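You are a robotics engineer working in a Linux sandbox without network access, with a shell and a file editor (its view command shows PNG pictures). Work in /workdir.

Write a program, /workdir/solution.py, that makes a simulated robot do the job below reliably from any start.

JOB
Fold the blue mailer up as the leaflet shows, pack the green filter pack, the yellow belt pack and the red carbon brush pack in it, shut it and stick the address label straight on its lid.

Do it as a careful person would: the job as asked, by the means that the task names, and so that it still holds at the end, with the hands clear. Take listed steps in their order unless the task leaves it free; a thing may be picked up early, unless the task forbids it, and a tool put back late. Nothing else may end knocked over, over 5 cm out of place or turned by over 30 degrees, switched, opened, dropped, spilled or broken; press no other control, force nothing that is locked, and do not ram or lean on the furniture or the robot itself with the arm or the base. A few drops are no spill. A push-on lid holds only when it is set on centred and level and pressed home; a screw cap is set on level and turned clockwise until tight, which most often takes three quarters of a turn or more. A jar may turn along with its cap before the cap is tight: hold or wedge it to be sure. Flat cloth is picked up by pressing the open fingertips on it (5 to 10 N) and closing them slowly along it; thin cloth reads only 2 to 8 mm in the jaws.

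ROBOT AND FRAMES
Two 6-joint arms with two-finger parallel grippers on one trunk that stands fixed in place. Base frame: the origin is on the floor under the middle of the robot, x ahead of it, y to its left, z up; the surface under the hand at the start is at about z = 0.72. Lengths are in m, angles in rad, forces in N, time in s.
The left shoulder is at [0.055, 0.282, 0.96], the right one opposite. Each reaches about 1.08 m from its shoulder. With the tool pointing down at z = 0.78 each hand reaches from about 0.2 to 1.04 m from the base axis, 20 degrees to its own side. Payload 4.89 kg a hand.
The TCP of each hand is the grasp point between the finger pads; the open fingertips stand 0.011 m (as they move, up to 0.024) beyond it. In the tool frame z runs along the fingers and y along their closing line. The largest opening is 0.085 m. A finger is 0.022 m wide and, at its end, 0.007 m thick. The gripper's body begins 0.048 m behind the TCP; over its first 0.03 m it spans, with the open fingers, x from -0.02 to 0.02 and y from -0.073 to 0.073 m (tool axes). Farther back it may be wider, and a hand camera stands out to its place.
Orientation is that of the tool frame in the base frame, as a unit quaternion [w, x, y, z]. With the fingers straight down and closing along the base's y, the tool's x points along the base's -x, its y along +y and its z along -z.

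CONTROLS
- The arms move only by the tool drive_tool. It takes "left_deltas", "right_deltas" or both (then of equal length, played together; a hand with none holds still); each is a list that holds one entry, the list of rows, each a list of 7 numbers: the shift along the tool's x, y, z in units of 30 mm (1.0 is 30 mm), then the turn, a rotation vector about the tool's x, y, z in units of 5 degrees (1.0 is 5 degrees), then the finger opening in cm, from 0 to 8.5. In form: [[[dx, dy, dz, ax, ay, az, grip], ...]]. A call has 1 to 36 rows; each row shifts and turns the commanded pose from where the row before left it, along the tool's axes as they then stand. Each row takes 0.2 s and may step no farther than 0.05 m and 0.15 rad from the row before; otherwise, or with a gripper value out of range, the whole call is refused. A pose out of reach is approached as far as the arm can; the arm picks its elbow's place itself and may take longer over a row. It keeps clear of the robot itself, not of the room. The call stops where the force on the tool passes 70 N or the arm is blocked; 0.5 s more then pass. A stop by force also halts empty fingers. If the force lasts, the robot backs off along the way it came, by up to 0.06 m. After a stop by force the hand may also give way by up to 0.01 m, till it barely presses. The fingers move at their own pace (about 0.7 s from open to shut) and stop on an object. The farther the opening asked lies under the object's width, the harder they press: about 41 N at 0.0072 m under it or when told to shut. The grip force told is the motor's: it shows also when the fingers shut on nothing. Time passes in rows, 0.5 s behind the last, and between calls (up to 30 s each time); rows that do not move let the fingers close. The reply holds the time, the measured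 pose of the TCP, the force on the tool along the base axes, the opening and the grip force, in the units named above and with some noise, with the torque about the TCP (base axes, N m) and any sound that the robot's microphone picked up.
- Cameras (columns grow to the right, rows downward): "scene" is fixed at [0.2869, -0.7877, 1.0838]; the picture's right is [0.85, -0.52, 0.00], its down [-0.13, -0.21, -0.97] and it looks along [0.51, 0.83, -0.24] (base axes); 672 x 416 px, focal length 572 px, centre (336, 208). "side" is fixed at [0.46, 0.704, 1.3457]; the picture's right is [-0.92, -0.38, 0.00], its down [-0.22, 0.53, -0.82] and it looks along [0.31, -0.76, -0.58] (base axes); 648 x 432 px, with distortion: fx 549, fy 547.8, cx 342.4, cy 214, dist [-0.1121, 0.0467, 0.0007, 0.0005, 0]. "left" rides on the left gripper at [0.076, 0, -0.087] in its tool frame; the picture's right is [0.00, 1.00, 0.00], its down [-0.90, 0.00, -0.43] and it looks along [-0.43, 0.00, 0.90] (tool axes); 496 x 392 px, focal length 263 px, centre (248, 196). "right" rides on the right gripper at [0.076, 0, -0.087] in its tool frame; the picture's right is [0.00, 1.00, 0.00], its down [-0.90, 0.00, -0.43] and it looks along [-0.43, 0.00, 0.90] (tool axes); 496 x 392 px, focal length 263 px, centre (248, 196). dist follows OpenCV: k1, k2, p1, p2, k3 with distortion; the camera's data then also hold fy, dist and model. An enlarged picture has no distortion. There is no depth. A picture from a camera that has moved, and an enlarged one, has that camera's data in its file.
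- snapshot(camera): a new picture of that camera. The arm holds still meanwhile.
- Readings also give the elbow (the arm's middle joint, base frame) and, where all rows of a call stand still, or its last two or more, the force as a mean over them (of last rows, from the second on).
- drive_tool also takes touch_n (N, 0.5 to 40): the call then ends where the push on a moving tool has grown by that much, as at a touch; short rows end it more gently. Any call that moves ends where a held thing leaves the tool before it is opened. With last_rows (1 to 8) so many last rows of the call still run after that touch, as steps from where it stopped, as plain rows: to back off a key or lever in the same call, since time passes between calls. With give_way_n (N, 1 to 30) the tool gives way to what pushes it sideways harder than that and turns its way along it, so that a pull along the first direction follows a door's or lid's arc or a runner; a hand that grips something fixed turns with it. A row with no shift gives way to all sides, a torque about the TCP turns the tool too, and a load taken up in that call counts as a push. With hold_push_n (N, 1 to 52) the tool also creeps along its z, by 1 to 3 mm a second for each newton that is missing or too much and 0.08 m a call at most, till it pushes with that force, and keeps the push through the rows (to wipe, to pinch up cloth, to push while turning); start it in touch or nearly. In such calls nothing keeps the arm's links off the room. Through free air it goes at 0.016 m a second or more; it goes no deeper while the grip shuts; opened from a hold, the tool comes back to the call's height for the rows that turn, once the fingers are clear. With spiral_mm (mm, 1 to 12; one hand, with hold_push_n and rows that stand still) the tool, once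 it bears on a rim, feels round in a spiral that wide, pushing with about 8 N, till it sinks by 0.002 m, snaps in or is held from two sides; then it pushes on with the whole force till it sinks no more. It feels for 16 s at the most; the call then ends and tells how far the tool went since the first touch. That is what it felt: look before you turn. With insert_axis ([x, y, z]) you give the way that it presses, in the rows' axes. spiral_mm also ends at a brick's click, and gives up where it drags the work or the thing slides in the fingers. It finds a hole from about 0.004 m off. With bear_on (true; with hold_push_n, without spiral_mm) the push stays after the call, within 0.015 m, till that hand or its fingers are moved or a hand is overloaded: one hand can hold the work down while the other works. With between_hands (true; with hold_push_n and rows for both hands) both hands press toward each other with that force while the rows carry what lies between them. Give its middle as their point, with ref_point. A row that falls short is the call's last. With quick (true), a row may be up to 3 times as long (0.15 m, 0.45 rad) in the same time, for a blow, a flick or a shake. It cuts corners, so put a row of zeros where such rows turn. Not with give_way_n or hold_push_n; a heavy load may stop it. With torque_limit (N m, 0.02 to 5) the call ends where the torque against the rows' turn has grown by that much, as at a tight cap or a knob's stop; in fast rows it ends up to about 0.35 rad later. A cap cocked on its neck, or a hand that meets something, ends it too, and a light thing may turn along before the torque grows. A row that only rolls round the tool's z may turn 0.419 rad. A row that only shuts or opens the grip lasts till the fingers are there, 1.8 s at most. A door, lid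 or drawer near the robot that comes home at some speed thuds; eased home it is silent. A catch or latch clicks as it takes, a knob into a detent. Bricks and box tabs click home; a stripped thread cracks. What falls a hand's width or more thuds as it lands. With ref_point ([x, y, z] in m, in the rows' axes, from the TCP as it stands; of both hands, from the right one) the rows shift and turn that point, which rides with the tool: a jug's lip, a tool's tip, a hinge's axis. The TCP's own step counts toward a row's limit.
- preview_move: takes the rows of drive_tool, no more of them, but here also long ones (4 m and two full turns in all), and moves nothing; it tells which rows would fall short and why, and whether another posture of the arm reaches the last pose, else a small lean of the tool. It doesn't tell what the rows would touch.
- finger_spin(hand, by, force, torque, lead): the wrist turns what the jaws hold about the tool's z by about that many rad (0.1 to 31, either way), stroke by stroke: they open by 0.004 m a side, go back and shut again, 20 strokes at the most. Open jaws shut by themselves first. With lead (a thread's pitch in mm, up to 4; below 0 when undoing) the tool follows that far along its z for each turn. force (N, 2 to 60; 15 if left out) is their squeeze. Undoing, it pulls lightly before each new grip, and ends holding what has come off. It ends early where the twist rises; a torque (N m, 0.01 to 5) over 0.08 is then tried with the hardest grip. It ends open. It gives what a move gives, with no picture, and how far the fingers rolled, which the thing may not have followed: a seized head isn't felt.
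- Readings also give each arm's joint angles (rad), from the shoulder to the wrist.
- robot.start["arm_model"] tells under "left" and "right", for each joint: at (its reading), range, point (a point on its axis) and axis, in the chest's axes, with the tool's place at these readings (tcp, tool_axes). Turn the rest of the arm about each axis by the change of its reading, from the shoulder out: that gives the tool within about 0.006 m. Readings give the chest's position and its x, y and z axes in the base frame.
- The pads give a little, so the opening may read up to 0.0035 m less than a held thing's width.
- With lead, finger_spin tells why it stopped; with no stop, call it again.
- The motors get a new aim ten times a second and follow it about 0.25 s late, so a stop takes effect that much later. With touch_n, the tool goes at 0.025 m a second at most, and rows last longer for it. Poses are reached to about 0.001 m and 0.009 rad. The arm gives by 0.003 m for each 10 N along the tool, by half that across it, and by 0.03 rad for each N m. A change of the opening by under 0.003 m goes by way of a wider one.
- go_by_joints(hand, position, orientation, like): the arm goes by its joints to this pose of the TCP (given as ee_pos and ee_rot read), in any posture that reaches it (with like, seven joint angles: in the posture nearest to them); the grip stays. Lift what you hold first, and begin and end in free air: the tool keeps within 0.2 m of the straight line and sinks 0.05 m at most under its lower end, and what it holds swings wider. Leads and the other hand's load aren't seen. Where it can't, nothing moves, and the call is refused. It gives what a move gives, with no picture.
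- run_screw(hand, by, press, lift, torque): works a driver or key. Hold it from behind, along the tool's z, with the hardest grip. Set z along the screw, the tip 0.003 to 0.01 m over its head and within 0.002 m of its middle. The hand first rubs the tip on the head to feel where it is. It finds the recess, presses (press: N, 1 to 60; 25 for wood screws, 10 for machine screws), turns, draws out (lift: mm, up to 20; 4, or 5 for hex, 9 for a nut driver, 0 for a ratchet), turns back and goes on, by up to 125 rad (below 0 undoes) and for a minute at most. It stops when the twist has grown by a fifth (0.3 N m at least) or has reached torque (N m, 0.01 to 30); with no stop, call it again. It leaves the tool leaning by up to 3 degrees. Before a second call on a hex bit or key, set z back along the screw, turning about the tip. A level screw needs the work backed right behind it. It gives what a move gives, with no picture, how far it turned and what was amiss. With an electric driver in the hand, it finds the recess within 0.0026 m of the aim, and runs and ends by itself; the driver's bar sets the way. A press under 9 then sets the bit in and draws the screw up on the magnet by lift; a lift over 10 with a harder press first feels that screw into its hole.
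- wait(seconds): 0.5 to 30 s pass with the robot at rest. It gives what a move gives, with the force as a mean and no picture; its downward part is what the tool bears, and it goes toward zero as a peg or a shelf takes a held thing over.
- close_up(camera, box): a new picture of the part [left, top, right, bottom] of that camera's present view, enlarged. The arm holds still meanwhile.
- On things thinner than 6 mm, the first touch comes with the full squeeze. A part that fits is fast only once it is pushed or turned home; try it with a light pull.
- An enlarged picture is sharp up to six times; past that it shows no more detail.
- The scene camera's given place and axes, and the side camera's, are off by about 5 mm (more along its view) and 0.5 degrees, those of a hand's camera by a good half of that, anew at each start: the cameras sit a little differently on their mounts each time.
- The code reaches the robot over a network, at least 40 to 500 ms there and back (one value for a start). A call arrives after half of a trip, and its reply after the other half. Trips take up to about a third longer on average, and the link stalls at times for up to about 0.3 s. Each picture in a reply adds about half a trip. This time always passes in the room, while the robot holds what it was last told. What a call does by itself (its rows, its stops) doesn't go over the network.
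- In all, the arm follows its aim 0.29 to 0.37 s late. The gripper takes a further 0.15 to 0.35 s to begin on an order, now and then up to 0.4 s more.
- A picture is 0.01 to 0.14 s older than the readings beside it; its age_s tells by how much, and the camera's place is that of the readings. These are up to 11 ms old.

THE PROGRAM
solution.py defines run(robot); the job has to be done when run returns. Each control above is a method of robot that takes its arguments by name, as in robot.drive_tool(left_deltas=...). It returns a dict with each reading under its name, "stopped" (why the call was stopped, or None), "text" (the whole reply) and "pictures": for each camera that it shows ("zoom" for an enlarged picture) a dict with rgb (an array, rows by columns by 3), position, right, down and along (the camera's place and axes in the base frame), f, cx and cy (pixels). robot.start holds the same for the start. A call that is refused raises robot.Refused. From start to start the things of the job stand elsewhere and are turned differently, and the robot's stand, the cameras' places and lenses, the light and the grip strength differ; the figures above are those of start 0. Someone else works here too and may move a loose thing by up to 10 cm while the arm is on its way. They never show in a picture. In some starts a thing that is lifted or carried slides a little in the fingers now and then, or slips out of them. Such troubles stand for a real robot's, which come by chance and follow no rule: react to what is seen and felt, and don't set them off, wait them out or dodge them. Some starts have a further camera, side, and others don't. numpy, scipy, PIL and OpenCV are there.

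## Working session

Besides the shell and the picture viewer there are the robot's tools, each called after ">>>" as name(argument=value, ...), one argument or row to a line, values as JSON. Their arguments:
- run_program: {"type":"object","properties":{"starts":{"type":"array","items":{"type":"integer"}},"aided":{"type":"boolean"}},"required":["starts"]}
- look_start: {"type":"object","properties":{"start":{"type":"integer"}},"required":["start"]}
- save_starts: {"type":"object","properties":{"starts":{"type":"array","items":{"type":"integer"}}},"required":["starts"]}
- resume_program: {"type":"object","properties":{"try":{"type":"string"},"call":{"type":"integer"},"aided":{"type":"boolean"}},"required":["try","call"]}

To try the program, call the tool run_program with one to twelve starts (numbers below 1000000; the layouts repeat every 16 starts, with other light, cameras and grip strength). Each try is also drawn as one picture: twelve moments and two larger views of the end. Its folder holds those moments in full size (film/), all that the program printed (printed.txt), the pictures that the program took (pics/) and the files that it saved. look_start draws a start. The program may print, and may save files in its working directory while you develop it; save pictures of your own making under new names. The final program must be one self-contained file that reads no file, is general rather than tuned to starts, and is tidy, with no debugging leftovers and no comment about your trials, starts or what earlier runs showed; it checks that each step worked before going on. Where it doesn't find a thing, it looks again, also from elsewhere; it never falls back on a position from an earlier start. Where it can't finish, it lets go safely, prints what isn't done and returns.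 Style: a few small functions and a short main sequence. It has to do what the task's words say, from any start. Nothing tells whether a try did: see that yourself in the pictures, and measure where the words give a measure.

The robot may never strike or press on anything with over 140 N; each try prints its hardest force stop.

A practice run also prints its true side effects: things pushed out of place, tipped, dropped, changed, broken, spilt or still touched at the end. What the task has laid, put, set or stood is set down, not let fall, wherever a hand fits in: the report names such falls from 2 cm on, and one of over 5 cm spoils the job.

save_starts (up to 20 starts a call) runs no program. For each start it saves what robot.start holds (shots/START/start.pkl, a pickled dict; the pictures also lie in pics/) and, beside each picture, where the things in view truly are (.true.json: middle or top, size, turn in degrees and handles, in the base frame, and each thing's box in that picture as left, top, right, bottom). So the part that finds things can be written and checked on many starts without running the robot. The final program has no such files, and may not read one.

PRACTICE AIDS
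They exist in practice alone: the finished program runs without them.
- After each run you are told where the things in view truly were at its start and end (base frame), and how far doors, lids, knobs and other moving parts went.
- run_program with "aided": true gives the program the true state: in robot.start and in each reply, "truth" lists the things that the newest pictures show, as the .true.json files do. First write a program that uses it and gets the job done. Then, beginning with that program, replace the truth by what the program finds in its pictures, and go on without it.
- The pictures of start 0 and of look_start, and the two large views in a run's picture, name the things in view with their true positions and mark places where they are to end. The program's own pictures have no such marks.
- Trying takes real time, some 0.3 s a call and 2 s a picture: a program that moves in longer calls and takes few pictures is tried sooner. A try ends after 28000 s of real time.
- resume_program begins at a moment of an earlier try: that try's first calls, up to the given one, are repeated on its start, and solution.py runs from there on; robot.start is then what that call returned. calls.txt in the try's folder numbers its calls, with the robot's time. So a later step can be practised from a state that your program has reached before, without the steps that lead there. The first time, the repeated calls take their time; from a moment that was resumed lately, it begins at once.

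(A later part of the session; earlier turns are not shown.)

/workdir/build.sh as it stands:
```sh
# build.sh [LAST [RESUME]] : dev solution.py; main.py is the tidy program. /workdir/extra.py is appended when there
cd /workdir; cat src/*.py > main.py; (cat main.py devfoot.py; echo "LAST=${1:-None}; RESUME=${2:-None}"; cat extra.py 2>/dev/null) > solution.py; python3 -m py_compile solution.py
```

```bash
cd /workdir && cat src/b_vision.py src/h_shut.py src/i_label.py devfoot.py; cat extra.py
```

```text
# ---------------------------------------------------------------- vision

COLOURS = {  # hue, how far off it may be, least and most saturation, least value
    "blue": (218, 22, 0.3, 1, 0.08), "green": (135, 45, 0.22, 1, 0.1), "red": (0, 15, 0.4, 1, 0.15),
    "yellow": (49, 12, 0.6, 1, 0.25), "white": (0, 180, 0, 0.2, 0.5)}
MOUNT_SPREAD = vec(3, 3, 3, 0.3, 0.3, 0.3)
COARSE = 6


def contours(mask):
    return cv2.findContours(mask, cv2.RETR_EXTERNAL, cv2.CHAIN_APPROX_SIMPLE)[0]


def closed(mask):
    return cv2.morphologyEx(mask.astype(np.uint8), cv2.MORPH_CLOSE, cv2.getStructuringElement(cv2.MORPH_ELLIPSE, (9, 9)))


def with_glare(mask, glare):
    """Convex patches of the mask, each joined by the glare that borders on it."""
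    joined = closed(mask | (glare & (cv2.distanceTransform(1 - mask, cv2.DIST_L2, 3) < 120)))
    count, labels = cv2.connectedComponents(joined)
    coloured = np.bincount(labels[mask > 0], minlength=count) > 100 + 0.1 * np.bincount(labels.ravel())
    filled = np.zeros_like(mask)
    for contour in contours(coloured[labels].astype(np.uint8)):
        cv2.fillConvexPoly(filled, cv2.convexHull(contour), 1)
    return filled


class View:
    """A hand camera's picture at twice its size, with what the grippers hide marked off."""

    def __init__(self, picture, side, mount, hands):
        self.side, self.mount = side, mount
        self.place = 1000 * np.array(picture["position"], float)
        self.axes = np.array([picture[key] for key in ("right", "down", "along")], float)
        self.focal, self.centre = 2 * picture["f"], 2 * vec(picture["cx"], picture["cy"]) - 0.5
        smooth = cv2.GaussianBlur(picture["rgb"].astype(np.float32) / 255, (0, 0), 0.6)
        self.rgb = cv2.resize(smooth, None, fx=2, fy=2)
        self.hsv = cv2.cvtColor(self.rgb, cv2.COLOR_RGB2HSV)
        self.seen = np.ones(self.rgb.shape[:2], np.uint8)
        for owner, pose in hands.items():
            for part in gripper_parts(pose.gap)[:4 if owner == side else None]:
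                corners = self.project(pose.tip + part @ pose.axes.T).clip(-9999, 9999).astype(np.int32)
                cv2.fillConvexPoly(self.seen, cv2.convexHull(corners), 0)
        self.seen = cv2.erode(self.seen, np.ones((13, 13), np.uint8), borderValue=0)
        self.maps = {}

    def camera(self, mount=None):
        """Place and axes, put right for the way the camera sits on its mount."""
        mount = self.mount if mount is None else mount
        return self.place + mount[:3] @ self.axes, Rotation.from_rotvec(np.radians(mount[3:])).as_matrix() @ self.axes

    def project(self, points, mount=None):
        place, axes = self.camera(mount)
        local = (points - place) @ axes.T
        return self.centre + self.focal * local[:, :2] / np.maximum(local[:, 2:], 10)

    def on_level(self, pixels, z):
        place, axes = self.camera()
        rays = np.c_[(pixels - self.centre) / self.focal, np.ones(len(pixels))] @ axes
        return place + rays * (z - place[2]) / np.minimum(rays[:, 2:], -0.05)

    def mask(self, colour):
        """Where the colour is, the distance to its border, and a coarse vote for or against it."""
        if colour not in self.maps:
            hue, slack, pale, strong, dark = COLOURS[colour]
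            h, s, v = cv2.split(self.hsv)
            mask = closed((abs(wrap(h - hue)) <= slack) & (s >= pale) & (s <= strong) & (v >= dark))
            if colour in PACKS:
                mask = with_glare(mask, (v > 0.85) & ((s < 0.15) | (abs(wrap(h - hue - 5)) <= 0.7 * slack)))
            elif colour == "white":
                cv2.drawContours(mask, contours(mask), -1, 1, -1)
            border = cv2.distanceTransform(1 - mask, cv2.DIST_L2, 5) - cv2.distanceTransform(mask, cv2.DIST_L2, 5)
            vote = cv2.blur((2.0 * mask - 1) * self.seen, (COARSE, COARSE))[::COARSE, ::COARSE]
            self.maps[colour] = mask, cv2.GaussianBlur(border.clip(-999, 999), (0, 0), 1), vote
        return self.maps[colour]

    def patches(self, colour, z):
        """Middle, area and direction of each patch of the colour, taken to lie at the height z."""
        for contour in contours(self.mask(colour)[0] * self.seen):
            if cv2.contourArea(contour) > 150:
                outline = self.on_level(contour[:, 0], z)[:, :2].astype(np.float32)
                middle, _, angle = cv2.minAreaRect(outline)
                yield middle, cv2.contourArea(outline), angle

    def draw(self, faces, shrink=1):
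        """Silhouette of the faces, their corners in the picture, and which of them look this way."""
        corners = np.split(self.project(np.vstack(faces)), np.cumsum([len(face) for face in faces])[:-1])
        facing = [cv2.contourArea(polygon.astype(np.float32), oriented=True) < 0 for polygon in corners]
        canvas = np.zeros_like(self.seen[::shrink, ::shrink])
        for polygon, shown in zip(corners, facing):
            if shown:
                cv2.fillPoly(canvas, [(polygon * 16 / shrink).astype(np.int32)], 1, shift=4)
        return canvas, corners, facing

    def outline(self, faces):
        """Weights that turn the faces' corners into points along the seen part of the silhouette."""
        canvas, corners, facing = self.draw(faces)
        first, weights = 0, []
        for polygon, shown in zip(corners, facing):
            for i in range(len(polygon) * shown):
                edge = polygon[i] - polygon[i - 1]
                length = np.hypot(*edge)
                share = (np.arange(4, min(length, 2000) - 3, 8) / max(length, 1))[:, None]
                points = polygon[i - 1] + share * edge
                beyond = sum(sample(canvas, points + vec(-edge[1], edge[0]) / max(length, 1) * out) for out in (3, 7, 11))
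                share = share[(beyond == 0) & (sample(self.seen, points) > 0)]
                rows = np.zeros((len(share), sum(map(len, faces))))
                rows[:, [first + i, first + (i - 1) % len(polygon)]] = np.hstack([share, 1 - share])
                weights.append(rows)
            first += len(polygon)
        return np.vstack(weights + [np.zeros((0, first))])


def sample(image, pixels, order=0, beyond="constant"):
    return map_coordinates(image, pixels.T[::-1], order=order, mode=beyond)


def placed(faces):
    """A shape whose four parameters are the frame that these faces stand in."""
    return lambda x: [Frame(*x).world(face) for face in faces]


def cover(views, colour, faces):
    """Coarse pixels of the silhouette that have the colour, less those that do not."""
    return sum((view.draw(faces, COARSE)[0] * view.mask(colour)[2]).sum() for view in views)


def climb(views, colour, shape, x, steps):
    """Step the parameters, ever more finely, while that covers the colour better."""
    x = np.array(x, float)
    best = cover(views, colour, shape(x))
    for scale in (4, 2, 1):
        moves = [sign * scale * row for row in np.diag(steps) if row.any() for sign in (1, -1)]
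        for _ in range(15):
            score, k = max((cover(views, colour, shape(x + move)), k) for k, move in enumerate(moves))
            if score <= best:
                break
            best, x = score, x + moves[k]
    return best, x


def refine(views, colour, shape, x, spread, calibrate=False):
    """Fit the shape's silhouette to the colour's border; also gives the share of it that matches.

    The spread tells how far each parameter may be off. With calibrate the mounts are fitted too.
    """
    n, mounts = len(x), {view.side: view.mount for view in views} if calibrate else {}
    guess = np.concatenate([x, [0], *mounts.values()])
    spread = np.concatenate([spread, [2], *[MOUNT_SPREAD] * len(mounts)])
    x = guess.astype(float)

    def misses(x):
        corners, trial = np.vstack(shape(x[:n])), dict(zip(mounts, x[n + 1:].reshape(-1, 6)))
        return np.concatenate([sample(view.mask(colour)[1], view.project(rim @ corners, trial.get(view.side)), 1, "nearest")
                               for view, rim in zip(views, rims)]) - x[n]

    for tolerance in (10, 5, 2.5, 1.5):
        rims = [view.outline(shape(x[:n])) for view in views]
        for _ in range(3):
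            miss = misses(x)
            slopes = np.stack([(misses(x + 0.05 * row) - miss) / 0.05 for row in np.diag(spread)], 1)
            weighted = slopes.T / (1 + (miss / tolerance) ** 2) ** 2 / 9
            x -= spread * np.linalg.solve(weighted @ slopes + np.eye(len(x)), weighted @ miss + (x - guess) / spread)
    for mount, fitted in zip(mounts.values(), x[n + 1:].reshape(-1, 6)):
        mount[:] = fitted
    return x[:n], np.count_nonzero(abs(misses(x)) < 3) / max(len(miss), 12)


def find(views, colour, faces, z, areas, turns, allowed=lambda frame: True):
    """Frames, the best first, in which the faces explain a patch of the colour."""
    shape, top, found = placed(faces), z + np.vstack(faces)[:, 2].max(), []
    for view in views:
        for middle, area, angle in view.patches(colour, top):
            if areas[0] < area < areas[1] and allowed(Frame(*middle, z, angle)):
                step = np.sqrt(areas[1]) / 60
                fits = [climb(views, colour, shape, (*middle, z, angle + turn), (step, step, 0, 2)) for turn in turns]
                found.append(max(fits, key=lambda fit: fit[0]))
    for _, x in sorted(found, key=lambda fit: -fit[0]):
        x, match = refine(views, colour, shape, x, (10, 10, 0.5, 10))
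        if match > 0.55:
            yield Frame(*x[:3], wrap(x[3]))


def find_blank(views):
    return next(find(views, "blue", mailer_faces({}), TABLE_HEIGHT, (15000, 150000), range(0, 360, 45)), None)


def find_pack(views, colour, z, allowed):
    length, width, height = PACKS[colour]
    areas = (0.3 * length * width, 2.5 * length * width)
    return next(find(views, colour, block_faces(length, width, height), z, areas, (0, 90), allowed), None)


def find_label(views, z, allowed):
    """The label's frame on its feeder, u from the free edge toward the dark feeder."""
    area = LABEL[0] * LABEL[1]
    for frame in find(views, "white", [flat_face(*LABEL)], z, (0.4 * area, 1.6 * area), (0, 90), allowed):
        for label in (frame._replace(yaw=wrap(frame.yaw, 180) + turn) for turn in (0, 180)):
            top = label.world([(u, v, 0) for u in span(44, 90, 8) for v in span(-45, 45, 10)])
            dark = [sample(view.hsv[..., 2], pixels)[sample(view.seen, pixels) > 0] < 0.4
                    for view in views for pixels in [view.project(top)]]
            if np.concatenate(dark + [np.zeros(3)]).mean() > 0.7:
                return label._replace(yaw=wrap(label.yaw))
    return None


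def find_table_edge(views, box):
    """A frame on the table's edge before the blank, u pointing onto the table."""
    warmth = [np.maximum(view.rgb[..., 0] - view.rgb[..., 2], 0) for view in views]
    depths = span(-280, -40, 2)
    grid = np.array([(u, v, 0) for u in depths for v in span(-400, 400, 10)])

    def drop(turn):
        total = 0
        for view, warm in zip(views, warmth):
            pixels = view.project(box.shifted(0, 0, 0, turn).world(grid))
            wood, seen = (sample(image, pixels).reshape(len(depths), -1) for image in (warm, view.seen))
            total = total + ((wood[2:] - wood[:-2]) * seen[2:] * seen[:-2]).sum(1)
        return total.max(), depths[total.argmax() + 1], turn

    strength, depth, turn = max(map(drop, span(-48, 48, 0.5)))
    if strength < 3:
        raise Trouble("the table's edge was not found")
    return box.shifted(0, 0, 0, turn).shifted(depth, 0)




# ---------------------------------------------------------------- shutting the lid

def behind_wing(side, angle, sag):
    along, push = vec(-sin(angle), side * cos(angle), 0), vec(-cos(angle), -side * sin(angle), 0)
    axes = lean(ramp(angle, [-15, 30, 150], [10, -10, -28]), side * ramp(angle, [90, 150], [50, 30]))
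    hinge = vec(ramp(angle, [-20, 0, 30, 70, 130], [66, 58, 48, 55, 69]) + sag, side * 87.5, 0)
    pose = pushing(hinge + 42 * along, push, along, axes)
    return pose.by(0, 0, 117 - pose.tip[2])


def fold_wing(cell, side):
    other_folded = cell.angles.get(HAND[-side] + " wing", 0) > 45
    (brace if other_folded else grip_wall)(cell, -side)
    sag = 2 * max(89 - cell.angles["back"], 0)
    inward, outward = ([behind_wing(side, angle, sag) for angle in sweep] for sweep in (span(-22, 150, 9), span(150, 65, 14)))
    cell.move(side, inward[0].by(-60, side * 90, 30), inward[0].by(0, side * 50, 15), *inward, rest=8)
    cell.move(side, *outward, outward[-1].by(-40, side * 50, 40))
    (release_brace if other_folded else release_wall)(cell, -side)


def lid_edge(rise):
    """The middle of the crease between lid and tuck when the lid stands this far above level."""
    return vec(WALL_U - 104 * cos(rise), 0, 65.3 + 104 * sin(rise))


def lid_rise(cell):
    return 180 - cell.angles["back"] - cell.angles.get("lid", 0)


def on_tuck(rise, slant=76):
    """Pinching the tuck, which slants forward from the vertical, with the lid at this rise."""
    return Pose(lid_edge(rise) + (3, -50, 0) + 28 * vec(-sin(slant), 0, cos(slant)), lean(-slant, 0, 90))


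def fold_tuck(cell):
    """Turn the tuck forward, and tip the lid back to fold it far over."""
    rise = lid_rise(cell)
    slant = np.clip(cell.angles.get("tuck", 0) + 90 - rise, -10, 76)
    grip, free = on_tuck(rise, slant), on_tuck(90).open(30)
    turning = [on_tuck(ramp(t, [0, 0.5, 1], [rise, 112, 150]), ramp(t, [0, 0.7], [slant, 76])) for t in span(0, 1, 0.035)]
    brace(cell, LEFT)
    cell.move(RIGHT, grip.back(60).by(-70, -140, 0).open(60), grip.back(60).open(60),
              *map(grip.open, (60, 40, 25, 15, 8, 0, 0)), rest=2)
    check_pinch(cell, RIGHT, "tuck")
    cell.move(RIGHT, *turning, rest=7)
    check_pinch(cell, RIGHT, "tuck")
    cell.move(RIGHT, *map(on_tuck, span(150, 85, 5)), *map(free.open, (0, 10, 20, 30, 30)),
              free.back(50).slow(15), free.back(50).by(-10, -60, 60))
    release_brace(cell, LEFT)


def on_lid(rise):
    return lid_edge(rise) + 33 * vec(cos(rise), 0, -sin(rise)) + CARD / 2 * vec(sin(rise), 0, cos(rise)) + (0, 15, 0)


def astride_lid(rise, tuck):
    """One fingertip on the lid and one on the tuck."""
    droop = tuck - rise
    low = lid_edge(rise) - 36 * vec(cos(droop), 0, sin(droop)) + CARD / 2 * vec(-sin(droop), 0, cos(droop)) + (0, 15, 0)
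    line = on_lid(rise) - low
    return Pose(low + line / 2, lean(-np.degrees(np.arctan2(line[2], line[0])), 0, 90), np.linalg.norm(line))


def lowering_lid(rise):
    turn, gap = ramp(rise, [17, 26], [10, 34]), ramp(rise, [17, 26], [48, 40])
    return Pose(on_lid(rise) - gap / 2 * vec(cos(turn), 0, sin(turn)), lean(-turn, 0, 90), gap)


def tuck_lid_in(cell):
    """Bring the lid down with the tuck curled in behind the front wall."""
    draw = [Pose(lid_edge(rise) + (-30, 15, -12), lean(ramp(rise, [58, 75, 98], [15, 10, 0]), 0, 90), 85)
            for rise in span(max(lid_rise(cell), 55) + 6, 58, 5)]
    curl = [astride_lid(ramp(t, [0, 0.4, 0.8, 1], [60, 45, 35, 26]), ramp(t, [0, 0.8, 1], [50, 118, 116]))
            for t in span(0.2, 1, 0.045)]
    brace(cell, LEFT)
    cell.move(RIGHT, draw[0].by(0, -150, 70), draw[0].by(0, 0, 65), *draw, curl[0], rest=1)
    cell.move(RIGHT, *curl, rest=1)
    cell.move(RIGHT, *map(lowering_lid, span(26, 8, 1.5)), rest=2)
    cell.move(RIGHT, lowering_lid(8).by(0, 0, 25).slow(5), lowering_lid(8).by(0, -80, 100))
    release_brace(cell, LEFT)


def press_lid(cell):
    """Press the lid home, lift the finger and feel whether it has stayed down."""
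    top = Pose(vec(-32, 0, RIM), lean(0, 0, 90))
    cell.move(RIGHT, top.by(0, -30, 80), top.by(0, 0, 45), top.by(0, 0, 28).slow(10), rest=1)
    cell.move(RIGHT, top.by(0, 0, -7).slow(3), rest=6, touch_n=22)
    cell.move(RIGHT, top.by(0, 0, 25).slow(5), rest=3)
    cell.move(RIGHT, top.by(0, 0, -1).slow(3), touch_n=1.5)
    height = cell.box.local(cell.hand(RIGHT).tip)[2]
    cell.move(RIGHT, top.by(0, 0, 30).slow(8), top.by(0, -60, 100))
    if height > RIM + 3:
        raise Trouble("the lid does not stay shut")


# ---------------------------------------------------------------- the label

LABEL_V = -18  # the leaflet shows it this far from the middle of the lid


def on_corner(depth=10, gap=0):
    """In the label's frame: the fingers on its free right corner, which they bend up by 40 degrees."""
    return Pose(vec(-11.7 - depth * cos(40), -36, 0.5 + depth * sin(40)), lean(-50, 0, 90), gap)


def locate_label(cell):
    """Look for the label from above its last known place, and then from all round."""
    for which in (None, 2, 0, 3, 1):
        if which is None and cell.label:
            views = cell.look_from({RIGHT: Pose(vec(-60, 0, 110), lean(-30), 85)}, cell.label._replace(yaw=0))
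        else:
            views = look_round(cell, which or 0, cell.box)
        cell.label = find_label(views, cell.box.z + FEEDER[2], on_table(cell))
        if cell.label:
            return cell.label
    raise Trouble("the label was not found")


def peel_label(cell):
    """Pinch the label's corner and roll it off its backing."""
    for _ in range(4):
        label = locate_label(cell)
        cell.move(RIGHT, on_corner(60, 36).by(0, 0, 40), on_corner(45, 36), frame=label, rest=2)
        cell.settle(RIGHT)
        seen = find_label(cell.views(RIGHT), label.z, on_table(cell))
        if seen and np.hypot(*label.local(seen[:3])[:2]) < 8:
            break
        cell.move(RIGHT, on_corner(60, 36).by(0, 0, 60), frame=label)
    rolled = [on_corner().turned(vec(0, -22.5, 0), rot_u(-angle)) for angle in span(0, 30, 5)]
    cell.move(RIGHT, on_corner(10, 36).slow(10), *[on_corner(10, gap) for gap in (36, 30, 24, 18, 12, 6, 0)], frame=label, rest=3)
    cell.move(RIGHT, *rolled, *[rolled[-1].by(0, 0, z) for z in (3, 6, 10, 16, 25, 45, 70)], on_corner().by(0, 0, 100),
              frame=label, rest=2)
    if find_label(cell.views(RIGHT), label.z, on_table(cell)):
        raise Trouble("the label is still on its feeder")


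def lay_label(cell):
    """Lower the label onto the lid; the left hand pins it there while the right one lets go."""
    place = cell.box.shifted(0, LABEL_V, RIM - 0.5)
    corner, middle = on_corner(), Pose(vec(5, 5, 0), lean(0, 25, -90))
    cell.move(RIGHT, corner.by(0, 0, 100), corner.by(0, 0, 60), frame=place, rest=2)
    cell.settle(RIGHT)
    view, = cell.look_from({LEFT: Pose(vec(25, 60, 130), lean(0, 10, -90), 85)}, place)
    hanging = place.world([(along - 12, v, 60 - along) for along in (4, 11, 18) for v in (-10, 10, 30)])
    if sample(view.mask("white")[0], view.project(hanging)).mean() < 0.5:
        raise Trouble("the label is not in the fingers")
    cell.move(LEFT, middle.by(0, 90, 100), frame=place)
    cell.move(RIGHT, corner.by(0, 0, 50), corner.by(0, 0, 1).slow(4), frame=place, rest=2)
    cell.move(LEFT, middle.by(0, 60, 80), middle.by(0, 0, 15), middle.by(0, 0, 6), middle.by(0, 0, -2).slow(3), frame=place, rest=3)
    free = corner.by(0, 0, 1).open(12)
    cell.move(RIGHT, *map(free.open, (3, 6, 9, 12, 12, 12, 12, 12)), free.back(25).slow(3), free.by(-40, -40, 120), frame=place)
    cell.move(LEFT, middle.by(0, 0, 15), middle.by(0, 60, 80), frame=place)


def label_on_lid(cell):
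    area = LABEL[0] * LABEL[1]
    for which in (0, 1):
        views = look_round(cell, which, cell.box)
        for label in find(views, "white", [flat_face(*LABEL)], cell.box.z + RIM - 1, (0.5 * area, 1.5 * area), (0, 90),
                          partial(in_box, cell)):
            return label._replace(yaw=cell.box.yaw + wrap(label.yaw - cell.box.yaw, 180))
    raise Trouble("the label is not on the lid")


def press_label(cell):
    """Press the label down all over, and see that it lies straight."""
    label = label_on_lid(cell)
    for v in (33.7, 11.2, -11.2, -33.7):
        spots = [Pose(vec(u, v, 0), lean()) for u in (23.3, 0, -23.3)]
        cell.move(LEFT, *[spot.by(0, 0, z).slow(step) for spot in spots for z, step in ((9, 45), (-5, 4), (-5, 4), (9, 45))],
                  frame=label)
    rise(cell, LEFT, 60)
    if abs(label_on_lid(cell).yaw - cell.box.yaw) > 4:
        raise Trouble("the label is not straight")

# ======== development harness (not part of the final program)
import pickle, glob, time, sys, traceback
np.set_printoptions(precision=1, suppress=True, linewidth=200)
LOG = open('log.txt', 'w'); T0 = time.time()
def log(*a): print(*a, file=LOG); LOG.flush()
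TRIES = 3
_print = print
def print(*a, **k):
    if k: return _print(*a, **k)
    log('   NOTE', *a)
def short(n): return ''.join(w[0] for w in n.split()).upper()+('g' if 'wing' in n else '')
class Spy:
    def __init__(s, robot):
        s.r = robot; s.start = robot.start; s.Refused = robot.Refused; s.n = 0; s.T = {}; s.cell = None; s.t = 0; s.shots = 0; s.truth(robot.start)
    def truth(s, st):
        for t in st.get('truth') or []: s.T[t['name']] = t; t['n'] = s.n
    def __getattr__(s, name):
        def call(**k):
            out = getattr(s.r, name)(**k); s.n += 1; s.truth(out); c = s.cell
            fr = [f for f in traceback.extract_stack()[:-1] if f.name not in ('move', 'move_both', 'look_from', 'views', '<listcomp>', '<lambda>', '<dictcomp>')]
            tag = f'{fr[-2].name}>{fr[-1].name}:{fr[-1].lineno}'
            if name == 'snapshot':
                pickle.dump(dict(picture=out['pictures'][k['camera']], reading={a: b for a, b in c.reading.items() if a not in ('pictures', 'truth', 'arm_model')}, truth=out.get('truth'), state=state(c), tag=tag, camera=k['camera']), open(f'snap_{s.n:03d}.pkl', 'wb'))
            if 't' in out:
                old = c.reading; c.reading = out; s.t = out['t']
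                extra = [l[:110] for l in out['text'].split('\n') if not l.startswith(('t:', 'left_', 'right_', 'chest', 'left joints', 'right joints', 'stops so far'))]
                f = c.box or Frame(0, 0, 720, 0)
                log(f"#{s.n} t={out['t']:.0f} {tag}", *[f"{HAND[h][0].upper()}{f.local(c.hand(h).tip)} F{rot_z(-f.yaw)@c.force(h)} g{c.gap(h):.1f}" for h in SIDES if HAND[h]+'_deltas' in k or np.linalg.norm(c.force(h)) > 6], *extra)
                c.reading = old
            return out
        return call
    def report(s, what=''):
        c = s.cell; m = s.T.get('blue mailer'); o = f'   == {what} #{s.n} real {time.time()-T0:.0f} box {np.array(c.box) if c.box else None} ' + ' '.join(f'{short(k)}={v:.0f}' for k, v in c.angles.items())
        if m and c.box:
            o += f"\n      TRUE off {c.box.local(np.array(m['centre'])*1000)-(0,0,1.5)} yaw {wrap(m['yaw']+90-c.box.yaw):.1f} tilt {m['tilt']} " + ' '.join(sorted(f"{short(n[12:])}={t['now']:.0f}" for n, t in s.T.items() if 'now' in t and s.n-t['n'] < 2 and abs(t['now']) > 2.5))
        log(o)
def state(c): return pickle.loads(pickle.dumps({k: plain(v) for k, v in c.__dict__.items() if k not in ('robot', 'reading', 'move')}))
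def plain(v):
    if isinstance(v, (Frame, Pose)): return (type(v).__name__, tuple(v))
    if isinstance(v, dict): return {k: plain(x) for k, x in v.items()}
    return v
def unplain(v):
    if isinstance(v, tuple) and len(v) == 2 and isinstance(v[0], str) and v[0] in ('Frame', 'Pose'): return globals()[v[0]](*v[1])
    if isinstance(v, dict): return {k: unplain(x) for k, x in v.items()}
    return v
def run(robot):
    global SPY
    SPY = spy = Spy(robot); marks = {}; first = 0
    if RESUME:
        marks = pickle.load(open(f'/workdir/runs/{RESUME[0]}/marks.pkl', 'rb')); first = RESUME[1]
        cell = Cell.__new__(Cell); spy.n, st, cell.reading = marks[first]; cell.__dict__.update(unplain(st)); cell.robot = spy
    else: cell = Cell(spy)
    spy.cell = cell
    for i, (name, step, expected) in list(enumerate(JOB))[first:LAST]:
        marks[i] = (spy.n, state(cell), {a: b for a, b in cell.reading.items() if a not in ('pictures', 'truth', 'arm_model')}); pickle.dump(marks, open('marks.pkl', 'wb'))
        log(f'STEP {i} {name} (call {spy.n})')
        try:
            if not any(attempt(cell, step, expected) for _ in range(TRIES)): raise Trouble('gave up')
        except Exception:
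            log('FAILED', traceback.format_exc()[-900:]); spy.report('failed'); spy.snapshot(camera='left'); spy.snapshot(camera='right'); spy.report('failed'); _print('failed at', i, name); return
        log(f'   real {time.time()-T0:.0f}')
    marks[LAST or len(JOB)] = (spy.n, state(cell), {a: b for a, b in cell.reading.items() if a not in ('pictures', 'truth', 'arm_model')}); pickle.dump(marks, open('marks.pkl', 'wb'))
    extra(cell, spy)
def extra(cell, spy): pass
def true_angles(spy):
    T={n[12:].replace(' wall top',' top').replace(' wall','').replace('lid wing','wing').replace(' flap',''): t for n,t in spy.T.items() if 'now' in t and spy.n-t['n']<2}
    A={k:t['now'] for k,t in T.items()}; b=true_box(spy)
    def el(k,sg):
        a=rot_z(-b.yaw)@T[k]['axis']*(1 if 'left' in k else -1)*sg; return np.degrees(np.arctan2(a[2],a[0]*sg))
    for k in T:
        for w,sg in (('front',-1),('back',1)):
            if w+' ear' in k and w not in A: A[w]=el(k,sg)
    for k in T:
        if 'wing' in k and 'lid' not in A and 'back' in A: A['lid']=wrap(el(k,1)-A['back'])
    return A
def true_box(spy):
    m=spy.T['blue mailer']; ys=[]
    for n,t in spy.T.items():
        if 'outer wall' in n and spy.n-t['n']<2: sg=1 if 'left' in n else -1; ys.append(np.degrees(np.arctan2(sg*t['axis'][1],sg*t['axis'][0])))
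    return Frame(m['centre'][0]*1000,m['centre'][1]*1000,720,np.mean(ys+[wrap(m['yaw']+90)]))
_measure=measure; _fit=fit_mailer; MATCH=[]
def fit_mailer(*a): r=_fit(*a); MATCH.append(round(r[2],2)); return r
def measure(cell,expected=()):
    before=cell.box; MATCH.clear(); spy=SPY
    try: _measure(cell,expected)
    except Trouble: log('   measure FAILED',MATCH); raise
    m=MATCH[-1]
    if len(MATCH)>1: log('   NOTE matches',MATCH)
    o=f'   measure {m:.2f} moved {before.local(cell.box[:3])[:2]} {cell.box.yaw-before.yaw:.1f} z {cell.box.z:.1f} '
    if spy.T:
        b=true_box(spy); A=true_angles(spy); e=cell.box.local(b[:3]); o+=f'ERR {e[:2]} {b.yaw-cell.box.yaw:.1f} '+' '.join(f"{short(k)}={v:.0f}/{A.get(k,-99):.0f}" for k,v in cell.angles.items() if k in expected or k in ('front','back') or abs(v-A.get(k,v))>8)
        o+=' | '+' '.join(f'{short(k)}={v:.0f}' for k,v in A.items() if k not in cell.angles and abs(v)>3)
        if OVERRIDE:
            if np.hypot(*e[:2])>3 or abs(b.yaw-cell.box.yaw)>1.5: cell.box=b._replace(z=cell.box.z); o+=' OVERRIDE'
            cell.angles.update({k:v for k,v in A.items() if k in cell.angles or abs(v)>3})
    else: o+=' '.join(f"{short(k)}={v:.0f}" for k,v in cell.angles.items() if k in expected or k in ('front','back'))
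    log(o); return m
OVERRIDE=False
def midstep(robot,run_,step,gaps):
    global SPY
    SPY=spy=Spy(robot); marks=pickle.load(open(f'/workdir/runs/{run_}/marks.pkl','rb'))
    cell=Cell.__new__(Cell); _,st,_=marks[step]; cell.__dict__.update(unplain(st)); cell.robot=spy; cell.reading=robot.start; spy.cell=cell
    cell.aim={s:cell.hand(s,g) for s,g in zip(SIDES,gaps)}; return cell
def peek(cell,tag='',p=(0,-90,45),half=80,cams=('scene',),keys=None):
    import json
    for cam in cams:
        if cam in HAND.values(): SPY.snapshot(camera=cam); continue
        c=CAMS[cam]; P=cell.box.world(p)/1000-c['position']; z=P@c['along']; u=c['cx']+c['f']*(P@c['right'])/z; v=c['cy']+c['f']*(P@c['down'])/z; k=c['f']*half/1000/z
        SPY.close_up(camera=cam,box=[int(max(0,u-k*1.3)),int(max(0,v-k)),int(min(c['W'],u+k*1.3)),int(min(c['H'],v+k))])
    A=true_angles(SPY); b=true_box(SPY)
    log(f'     PEEK {tag} box {cell.box.local(b[:3])[:2]} {b.yaw-cell.box.yaw:.1f}',*[f'{short(k)}={v:.0f}' for k,v in sorted(A.items()) if abs(v)>3 and (not keys or any(x in k for x in keys))])
def cams_of(run_):
    import json; from PIL import Image
    global CAMS; CAMS={}
    for n in ('scene','side'):
        for f in glob.glob(f'/workdir/runs/{run_}/pics/000_{n}.json'):
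            c=json.load(open(f)); c={k:np.array(v) if isinstance(v,list) else v for k,v in c.items()}; c['W'],c['H']=Image.open(f[:-4]+'png').size; CAMS[n]=c
```

```bash
cd /workdir && ./build.sh && tail -3 solution.py
```

```text
    for n in ('scene','side'):
        for f in glob.glob(f'/workdir/runs/{run_}/pics/000_{n}.json'):
            c=json.load(open(f)); c={k:np.array(v) if isinstance(v,list) else v for k,v in c.items()}; c['W'],c['H']=Image.open(f[:-4]+'png').size; CAMS[n]=c
```

>>> run_program(
  starts=[57,59,47,60],
  aided=true,
)

```text
start 57: the program ran to its end; ended at 1157 s after 535 calls; force stops 0; side effects: none; picture: runs/077_start57/film.png
truly, at the start (base frame, m): blue mailer middle [0.727, -0.053, 0.721], turned -99.0 degrees; green filter pack middle [0.745, 0.25, 0.729], turned 58.0 degrees; blue mailer inside top [0.731, -0.053, 0.723], turned -99.0 degrees; yellow belt pack middle [0.892, 0.246, 0.728], turned -66.0 degrees; red carbon brush pack middle [1.005, 0.091, 0.729], turned -131.0 degrees; address label middle [0.909, -0.394, 0.795], turned -77.0 degrees; blue mailer left inner wall middle [0.759, 0.144, 0.721], turned to 0.0 degrees (shut 90.0, open 0.0); blue mailer left wall top middle [0.754, 0.11, 0.721], turned to 0.0 degrees (shut 90.0, open 0.0); blue mailer right front ear middle [0.626, -0.156, 0.721], turned to -0.0 degrees (shut 90.0, open 0.0); blue mailer left front ear middle [0.664, 0.078, 0.721], turned to -0.0 degrees (shut 90.0, open 0.0); blue mailer right wall top middle [0.701, -0.216, 0.721], turned to 0.0 degrees (shut 90.0, open 0.0); blue mailer right inner wall middle [0.696, -0.249, 0.721], turned to 0.0 degrees (shut 90.0, open 0.0); blue mailer right outer wall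 middle [0.707, -0.181, 0.721], turned to -0.0 degrees (shut 90.0, open 0.0); blue mailer left outer wall middle [0.748, 0.076, 0.721], turned to -0.0 degrees (shut 90.0, open 0.0); blue mailer right back ear middle [0.791, -0.183, 0.721], turned to 0.0 degrees (shut 90.0, open 0.0); blue mailer front wall middle [0.644, -0.039, 0.721], turned to -0.0 degrees (shut 90.0, open 0.0)
truly, at the end (base frame, m): blue mailer middle [0.7, -0.064, 0.721], turned -89.0 degrees; green filter pack middle [0.704, -0.115, 0.732], turned -4.0 degrees; blue mailer inside top [0.704, -0.064, 0.723], turned -89.0 degrees; yellow belt pack middle [0.705, -0.024, 0.731], turned -4.0 degrees; red carbon brush pack middle [0.71, -0.072, 0.732], turned 176.0 degrees; address label middle [0.701, -0.086, 0.784], turned -88.0 degrees; blue mailer left wall top middle [0.698, 0.031, 0.785], turned to 84.1 degrees (shut 90.0, open 0.0); blue mailer right wall top middle [0.702, -0.16, 0.784], turned to 92.0 degrees (shut 90.0, open 0.0); blue mailer left front ear middle [0.668, 0.03, 0.752], turned to 89.5 degrees (shut 90.0, open 0.0); blue mailer right front ear middle [0.672, -0.16, 0.752], turned to 89.5 degrees (shut 90.0, open 0.0); blue mailer left lid wing middle [0.699, 0.021, 0.759], turned to 93.0 degrees (shut 90.0, open 0.0); blue mailer right lid wing middle [0.703, -0.15, 0.759], turned to 93.2 degrees (shut 90.0, open 0.0); blue mailer right outer wall middle [0.702, -0.163, 0.753], turned to 89.6 degrees (shut 90.0, open 0.0); blue mailer left outer wall middle [0.698, 0.034, 0.753], turned to 89.6 degrees (shut 90.0, open 0.0); blue mailer left inner wall middle [0.698, 0.027, 0.754], turned to 95.3 degrees (shut 90.0, open 0.0); blue mailer right inner wall middle [0.702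, -0.156, 0.753], turned to 87.4 degrees (shut 90.0, open 0.0)
truly, parts that move: blue mailer left inner wall turns from 90 (shut) to 0 (open) degrees: 0 at the start, 0 to 110.1 on the way, 95.3 at the end; blue mailer left wall top turns from 90 (shut) to 0 (open) degrees: 0 at the start, 0 to 86.6 on the way, 84.1 at the end; blue mailer right front ear turns from 90 (shut) to 0 (open) degrees: -0 at the start, -35.4 to 161.4 on the way, 89.5 at the end; blue mailer left front ear turns from 90 (shut) to 0 (open) degrees: -0 at the start, -35.4 to 168.5 on the way, 89.5 at the end; blue mailer right wall top turns from 90 (shut) to 0 (open) degrees: 0 at the start, -0.3 to 94 on the way, 92 at the end; blue mailer right inner wall turns from 90 (shut) to 0 (open) degrees: 0 at the start, 0 to 110.5 on the way, 87.4 at the end; blue mailer right outer wall turns from 90 (shut) to 0 (open) degrees: -0 at the start, -0 to 90.4 on the way, 89.6 at the end; blue mailer left outer wall turns from 90 (shut) to 0 (open) degrees: -0 at the start, -0 to 90.4 on the way, 89.6 at the end

start 59: the program ran to its end; ended at 1883 s after 838 calls; force stops 0; side effects: none; picture: runs/077_start59/film.png
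truly, at the start (base frame, m): blue mailer middle [0.648, -0.106, 0.721], turned -77.0 degrees; green filter pack middle [0.462, 0.15, 0.729], turned 71.0 degrees; blue mailer inside top [0.652, -0.105, 0.723], turned -77.0 degrees; yellow belt pack middle [0.644, 0.342, 0.728], turned -124.0 degrees; red carbon brush pack middle [0.686, 0.23, 0.729], turned -66.0 degrees; address label middle [0.94, -0.314, 0.795], turned -49.0 degrees; blue mailer right front ear middle [0.595, -0.241, 0.721], turned to -0.0 degrees (shut 90.0, open 0.0); blue mailer right outer wall middle [0.679, -0.233, 0.721], turned to -0.0 degrees (shut 90.0, open 0.0); blue mailer front wall middle [0.566, -0.126, 0.721], turned to 0.0 degrees (shut 90.0, open 0.0); blue mailer left inner wall middle [0.602, 0.087, 0.721], turned to 0.0 degrees (shut 90.0, open 0.0); blue mailer right wall top middle [0.687, -0.267, 0.721], turned to 0.0 degrees (shut 90.0, open 0.0); blue mailer right inner wall middle [0.695, -0.3, 0.721], turned to 0.0 degrees (shut 90.0, open 0.0); blue mailer left wall top middle [0.61, 0.054, 0.721], turned to 0.0 degrees (shut 90.0, open 0.0); blue mailer right back ear middle [0.757, -0.202, 0.721], turned to 0.0 degrees (shut 90.0, open 0.0); blue mailer back wall middle [0.731, -0.086, 0.721], turned to -0.0 degrees (shut 90.0, open 0.0); blue mailer left outer wall middle [0.618, 0.02, 0.721], turned to -0.0 degrees (shut 90.0, open 0.0)
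truly, at the end (base frame, m): blue mailer middle [0.668, -0.094, 0.721], turned -63.0 degrees; green filter pack middle [0.699, -0.151, 0.732], turned -153.0 degrees; blue mailer inside top [0.671, -0.092, 0.723], turned -63.0 degrees; yellow belt pack middle [0.673, -0.09, 0.731], turned -161.0 degrees; red carbon brush pack middle [0.686, 0.23, 0.729], turned -66.0 degrees; address label middle [0.94, -0.314, 0.795], turned -49.0 degrees; blue mailer left lid wing middle [0.678, 0.034, 0.836], turned to 0.0 degrees (shut 90.0, open 0.0); blue mailer right lid wing middle [0.777, -0.162, 0.836], turned to -1.5 degrees (shut 90.0, open 0.0); blue mailer tuck flap middle [0.731, -0.062, 0.915], turned to 12.6 degrees (shut 90.0, open 0.0); blue mailer left wall top middle [0.625, -0.009, 0.785], turned to 85.0 degrees (shut 90.0, open 0.0); blue mailer right wall top middle [0.71, -0.179, 0.785], turned to 87.6 degrees (shut 90.0, open 0.0); blue mailer left outer wall middle [0.623, -0.006, 0.753], turned to 89.6 degrees (shut 90.0, open 0.0); blue mailer right outer wall middle [0.712, -0.182, 0.753], turned to 89.5 degrees (shut 90.0, open 0.0); blue mailer left front ear middle [0.598, -0.023, 0.752], turned to 89.5 degrees (shut 90.0, open 0.0); blue mailer right front ear middle [0.683, -0.193, 0.752], turned to 89.5 degrees (shut 90.0, open 0.0); blue mailer left inner wall middle [0.627, -0.012, 0.754], turned to 94.3 degrees (shut 90.0, open 0.0)
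truly, parts that move: blue mailer right front ear turns from 90 (shut) to 0 (open) degrees: -0 at the start, -38.7 to 167 on the way, 89.5 at the end; blue mailer right outer wall turns from 90 (shut) to 0 (open) degrees: -0 at the start, -0 to 90.5 on the way, 89.5 at the end; blue mailer front wall turns from 90 (shut) to 0 (open) degrees: 0 at the start, 0 to 149.7 on the way, 89.5 at the end; blue mailer left inner wall turns from 90 (shut) to 0 (open) degrees: 0 at the start, 0 to 110.3 on the way, 94.3 at the end; blue mailer right wall top turns from 90 (shut) to 0 (open) degrees: 0 at the start, -0.4 to 95 on the way, 87.6 at the end; blue mailer right inner wall turns from 90 (shut) to 0 (open) degrees: 0 at the start, 0 to 106.9 on the way, 91.8 at the end; blue mailer left wall top turns from 90 (shut) to 0 (open) degrees: 0 at the start, 0 to 90.4 on the way, 85 at the end; blue mailer right back ear turns from 90 (shut) to 0 (open) degrees: 0 at the start, -34.6 to 158.6 on the way, 89.4 at the end
failed at 9 put the packs in

start 47: the program ran to its end; ended at 1472 s after 635 calls; force stops 2, the hardest at 70 N; side effects: none; picture: runs/077_start47/film.png
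truly, at the start (base frame, m): blue mailer middle [0.713, -0.056, 0.721], turned -79.0 degrees; green filter pack middle [0.773, 0.216, 0.729], turned 50.0 degrees; blue mailer inside top [0.717, -0.055, 0.723], turned -79.0 degrees; yellow belt pack middle [0.983, 0.263, 0.728], turned -132.0 degrees; red carbon brush pack middle [1.004, 0.14, 0.729], turned -107.0 degrees; address label middle [0.859, -0.393, 0.795], turned -90.0 degrees; blue mailer left inner wall middle [0.675, 0.14, 0.721], turned to 0.0 degrees (shut 90.0, open 0.0); blue mailer right front ear middle [0.654, -0.188, 0.721], turned to -0.0 degrees (shut 90.0, open 0.0); blue mailer left wall top middle [0.681, 0.106, 0.721], turned to 0.0 degrees (shut 90.0, open 0.0); blue mailer right inner wall middle [0.751, -0.251, 0.721], turned to 0.0 degrees (shut 90.0, open 0.0); blue mailer right wall top middle [0.745, -0.217, 0.721], turned to 0.0 degrees (shut 90.0, open 0.0); blue mailer right outer wall middle [0.738, -0.183, 0.721], turned to -0.0 degrees (shut 90.0, open 0.0); blue mailer left outer wall middle [0.688, 0.072, 0.721], turned to -0.0 degrees (shut 90.0, open 0.0); blue mailer left front ear middle [0.608, 0.045, 0.721], turned to -0.0 degrees (shut 90.0, open 0.0); blue mailer left back ear middle [0.772, 0.077, 0.721], turned to 0.0 degrees (shut 90.0, open 0.0); blue mailer front wall middle [0.63, -0.072, 0.721], turned to -0.0 degrees (shut 90.0, open 0.0)
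truly, at the end (base frame, m): blue mailer middle [0.705, -0.043, 0.722], turned -78.0 degrees; green filter pack middle [0.71, -0.107, 0.732], turned 12.0 degrees; blue mailer inside top [0.709, -0.042, 0.723], turned -78.0 degrees; yellow belt pack middle [0.71, -0.059, 0.731], turned -168.0 degrees; red carbon brush pack middle [1.004, 0.14, 0.729], turned -107.0 degrees; address label middle [0.859, -0.392, 0.795], turned -90.0 degrees; blue mailer left lid wing middle [0.733, 0.076, 0.837], turned to 0.0 degrees (shut 90.0, open 0.0); blue mailer tuck flap middle [0.756, -0.032, 0.916], turned to 0.6 degrees (shut 90.0, open 0.0); blue mailer right lid wing middle [0.779, -0.139, 0.837], turned to -0.4 degrees (shut 90.0, open 0.0); blue mailer left wall top middle [0.685, 0.05, 0.785], turned to 84.3 degrees (shut 90.0, open 0.0); blue mailer right wall top middle [0.724, -0.136, 0.784], turned to 94.9 degrees (shut 90.0, open 0.0); blue mailer lid middle [0.756, -0.032, 0.836], turned to -0.7 degrees (shut 90.0, open 0.0); blue mailer left outer wall middle [0.684, 0.054, 0.753], turned to 89.6 degrees (shut 90.0, open 0.0); blue mailer left inner wall middle [0.686, 0.047, 0.754], turned to 95.0 degrees (shut 90.0, open 0.0); blue mailer left front ear middle [0.656, 0.044, 0.752], turned to 89.5 degrees (shut 90.0, open 0.0); blue mailer left back ear middle [0.714, 0.057, 0.751], turned to 89.5 degrees (shut 90.0, open 0.0)
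truly, parts that move: blue mailer left inner wall turns from 90 (shut) to 0 (open) degrees: 0 at the start, 0 to 110.2 on the way, 95 at the end; blue mailer right front ear turns from 90 (shut) to 0 (open) degrees: -0 at the start, -39.2 to 165.1 on the way, 89.5 at the end; blue mailer left wall top turns from 90 (shut) to 0 (open) degrees: 0 at the start, 0 to 89.2 on the way, 84.3 at the end; blue mailer right inner wall turns from 90 (shut) to 0 (open) degrees: 0 at the start, 0 to 107.3 on the way, 85.4 at the end; blue mailer right wall top turns from 90 (shut) to 0 (open) degrees: 0 at the start, -0.4 to 95 on the way, 94.9 at the end; blue mailer right outer wall turns from 90 (shut) to 0 (open) degrees: -0 at the start, -0.1 to 90.5 on the way, 89.6 at the end; blue mailer left outer wall turns from 90 (shut) to 0 (open) degrees: -0 at the start, -0 to 90.4 on the way, 89.6 at the end; blue mailer left front ear turns from 90 (shut) to 0 (open) degrees: -0 at the start, -39.2 to 163.7 on the way, 89.5 at the end
failed at 9 put the packs in

start 60: the program ran to its end; ended at 1828 s after 827 calls; force stops 0; side effects: none; picture: runs/077_start60/film.png
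truly, at the start (base frame, m): blue mailer middle [0.576, -0.161, 0.721], turned -57.0 degrees; green filter pack middle [0.604, 0.229, 0.729], turned -31.0 degrees; blue mailer inside top [0.579, -0.159, 0.723], turned -57.0 degrees; yellow belt pack middle [0.575, 0.094, 0.728], turned 116.0 degrees; red carbon brush pack middle [0.346, 0.036, 0.729], turned 64.0 degrees; address label middle [0.873, -0.241, 0.795], turned -62.0 degrees; blue mailer right inner wall middle [0.686, -0.327, 0.721], turned to 0.0 degrees (shut 90.0, open 0.0); blue mailer right wall top middle [0.667, -0.298, 0.721], turned to 0.0 degrees (shut 90.0, open 0.0); blue mailer right outer wall middle [0.648, -0.269, 0.721], turned to -0.0 degrees (shut 90.0, open 0.0); blue mailer right back ear middle [0.711, -0.214, 0.721], turned to 0.0 degrees (shut 90.0, open 0.0); blue mailer right front ear middle [0.571, -0.306, 0.721], turned to -0.0 degrees (shut 90.0, open 0.0); blue mailer left lid wing middle [0.656, 0.024, 0.721], turned to 0.0 degrees (shut 90.0, open 0.0); leaflet middle [0.87, 0.076, 0.869], turned -44.0 degrees; blue mailer right lid wing middle [0.777, -0.16, 0.721], turned to 0.0 degrees (shut 90.0, open 0.0); blue mailer left back ear middle [0.581, -0.016, 0.721], turned to 0.0 degrees (shut 90.0, open 0.0); label feeder middle [0.915, -0.218, 0.757], turned -62.0 degrees
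truly, at the end (base frame, m): blue mailer middle [0.594, -0.168, 0.721], turned -96.0 degrees; green filter pack middle [0.604, 0.229, 0.729], turned -31.0 degrees; blue mailer inside top [0.597, -0.168, 0.723], turned -96.0 degrees; yellow belt pack middle [0.598, -0.185, 0.731], turned 166.0 degrees; red carbon brush pack middle [0.591, -0.239, 0.732], turned 174.0 degrees; address label middle [0.873, -0.241, 0.795], turned -62.0 degrees; blue mailer right lid wing middle [0.648, -0.284, 0.836], turned to -1.5 degrees (shut 90.0, open 0.0); blue mailer left lid wing middle [0.67, -0.065, 0.836], turned to -0.2 degrees (shut 90.0, open 0.0); blue mailer right wall top middle [0.584, -0.263, 0.784], turned to 90.9 degrees (shut 90.0, open 0.0); blue mailer left wall top middle [0.603, -0.073, 0.784], turned to 92.5 degrees (shut 90.0, open 0.0); blue mailer tuck flap middle [0.657, -0.175, 0.914], turned to 20.3 degrees (shut 90.0, open 0.0); blue mailer left front ear middle [0.573, -0.07, 0.752], turned to 89.5 degrees (shut 90.0, open 0.0); blue mailer right front ear middle [0.554, -0.26, 0.752], turned to 89.5 degrees (shut 90.0, open 0.0); blue mailer left outer wall middle [0.603, -0.07, 0.753], turned to 89.6 degrees (shut 90.0, open 0.0); blue mailer right outer wall middle [0.584, -0.266, 0.753], turned to 89.5 degrees (shut 90.0, open 0.0); blue mailer right inner wall middle [0.584, -0.259, 0.753], turned to 88.5 degrees (shut 90.0, open 0.0)
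truly, parts that move: blue mailer right inner wall turns from 90 (shut) to 0 (open) degrees: 0 at the start, 0 to 107.1 on the way, 88.5 at the end; blue mailer right wall top turns from 90 (shut) to 0 (open) degrees: 0 at the start, -0.4 to 94.9 on the way, 90.9 at the end; blue mailer right outer wall turns from 90 (shut) to 0 (open) degrees: -0 at the start, -0.1 to 90.5 on the way, 89.5 at the end; blue mailer right back ear turns from 90 (shut) to 0 (open) degrees: 0 at the start, -35.2 to 154.6 on the way, 89.4 at the end; blue mailer right front ear turns from 90 (shut) to 0 (open) degrees: -0 at the start, -43.1 to 168.5 on the way, 89.5 at the end; blue mailer left lid wing turns from 90 (shut) to 0 (open) degrees: 0 at the start, -1.9 to 0.1 on the way, -0.2 at the end; blue mailer right lid wing turns from 90 (shut) to 0 (open) degrees: 0 at the start, -3.2 to 1.5 on the way, -1.5 at the end; blue mailer left back ear turns from 90 (shut) to 0 (open) degrees: 0 at the start, -33.7 to 157.5 on the way, 89.4 at the end
failed at 9 put the packs in
```

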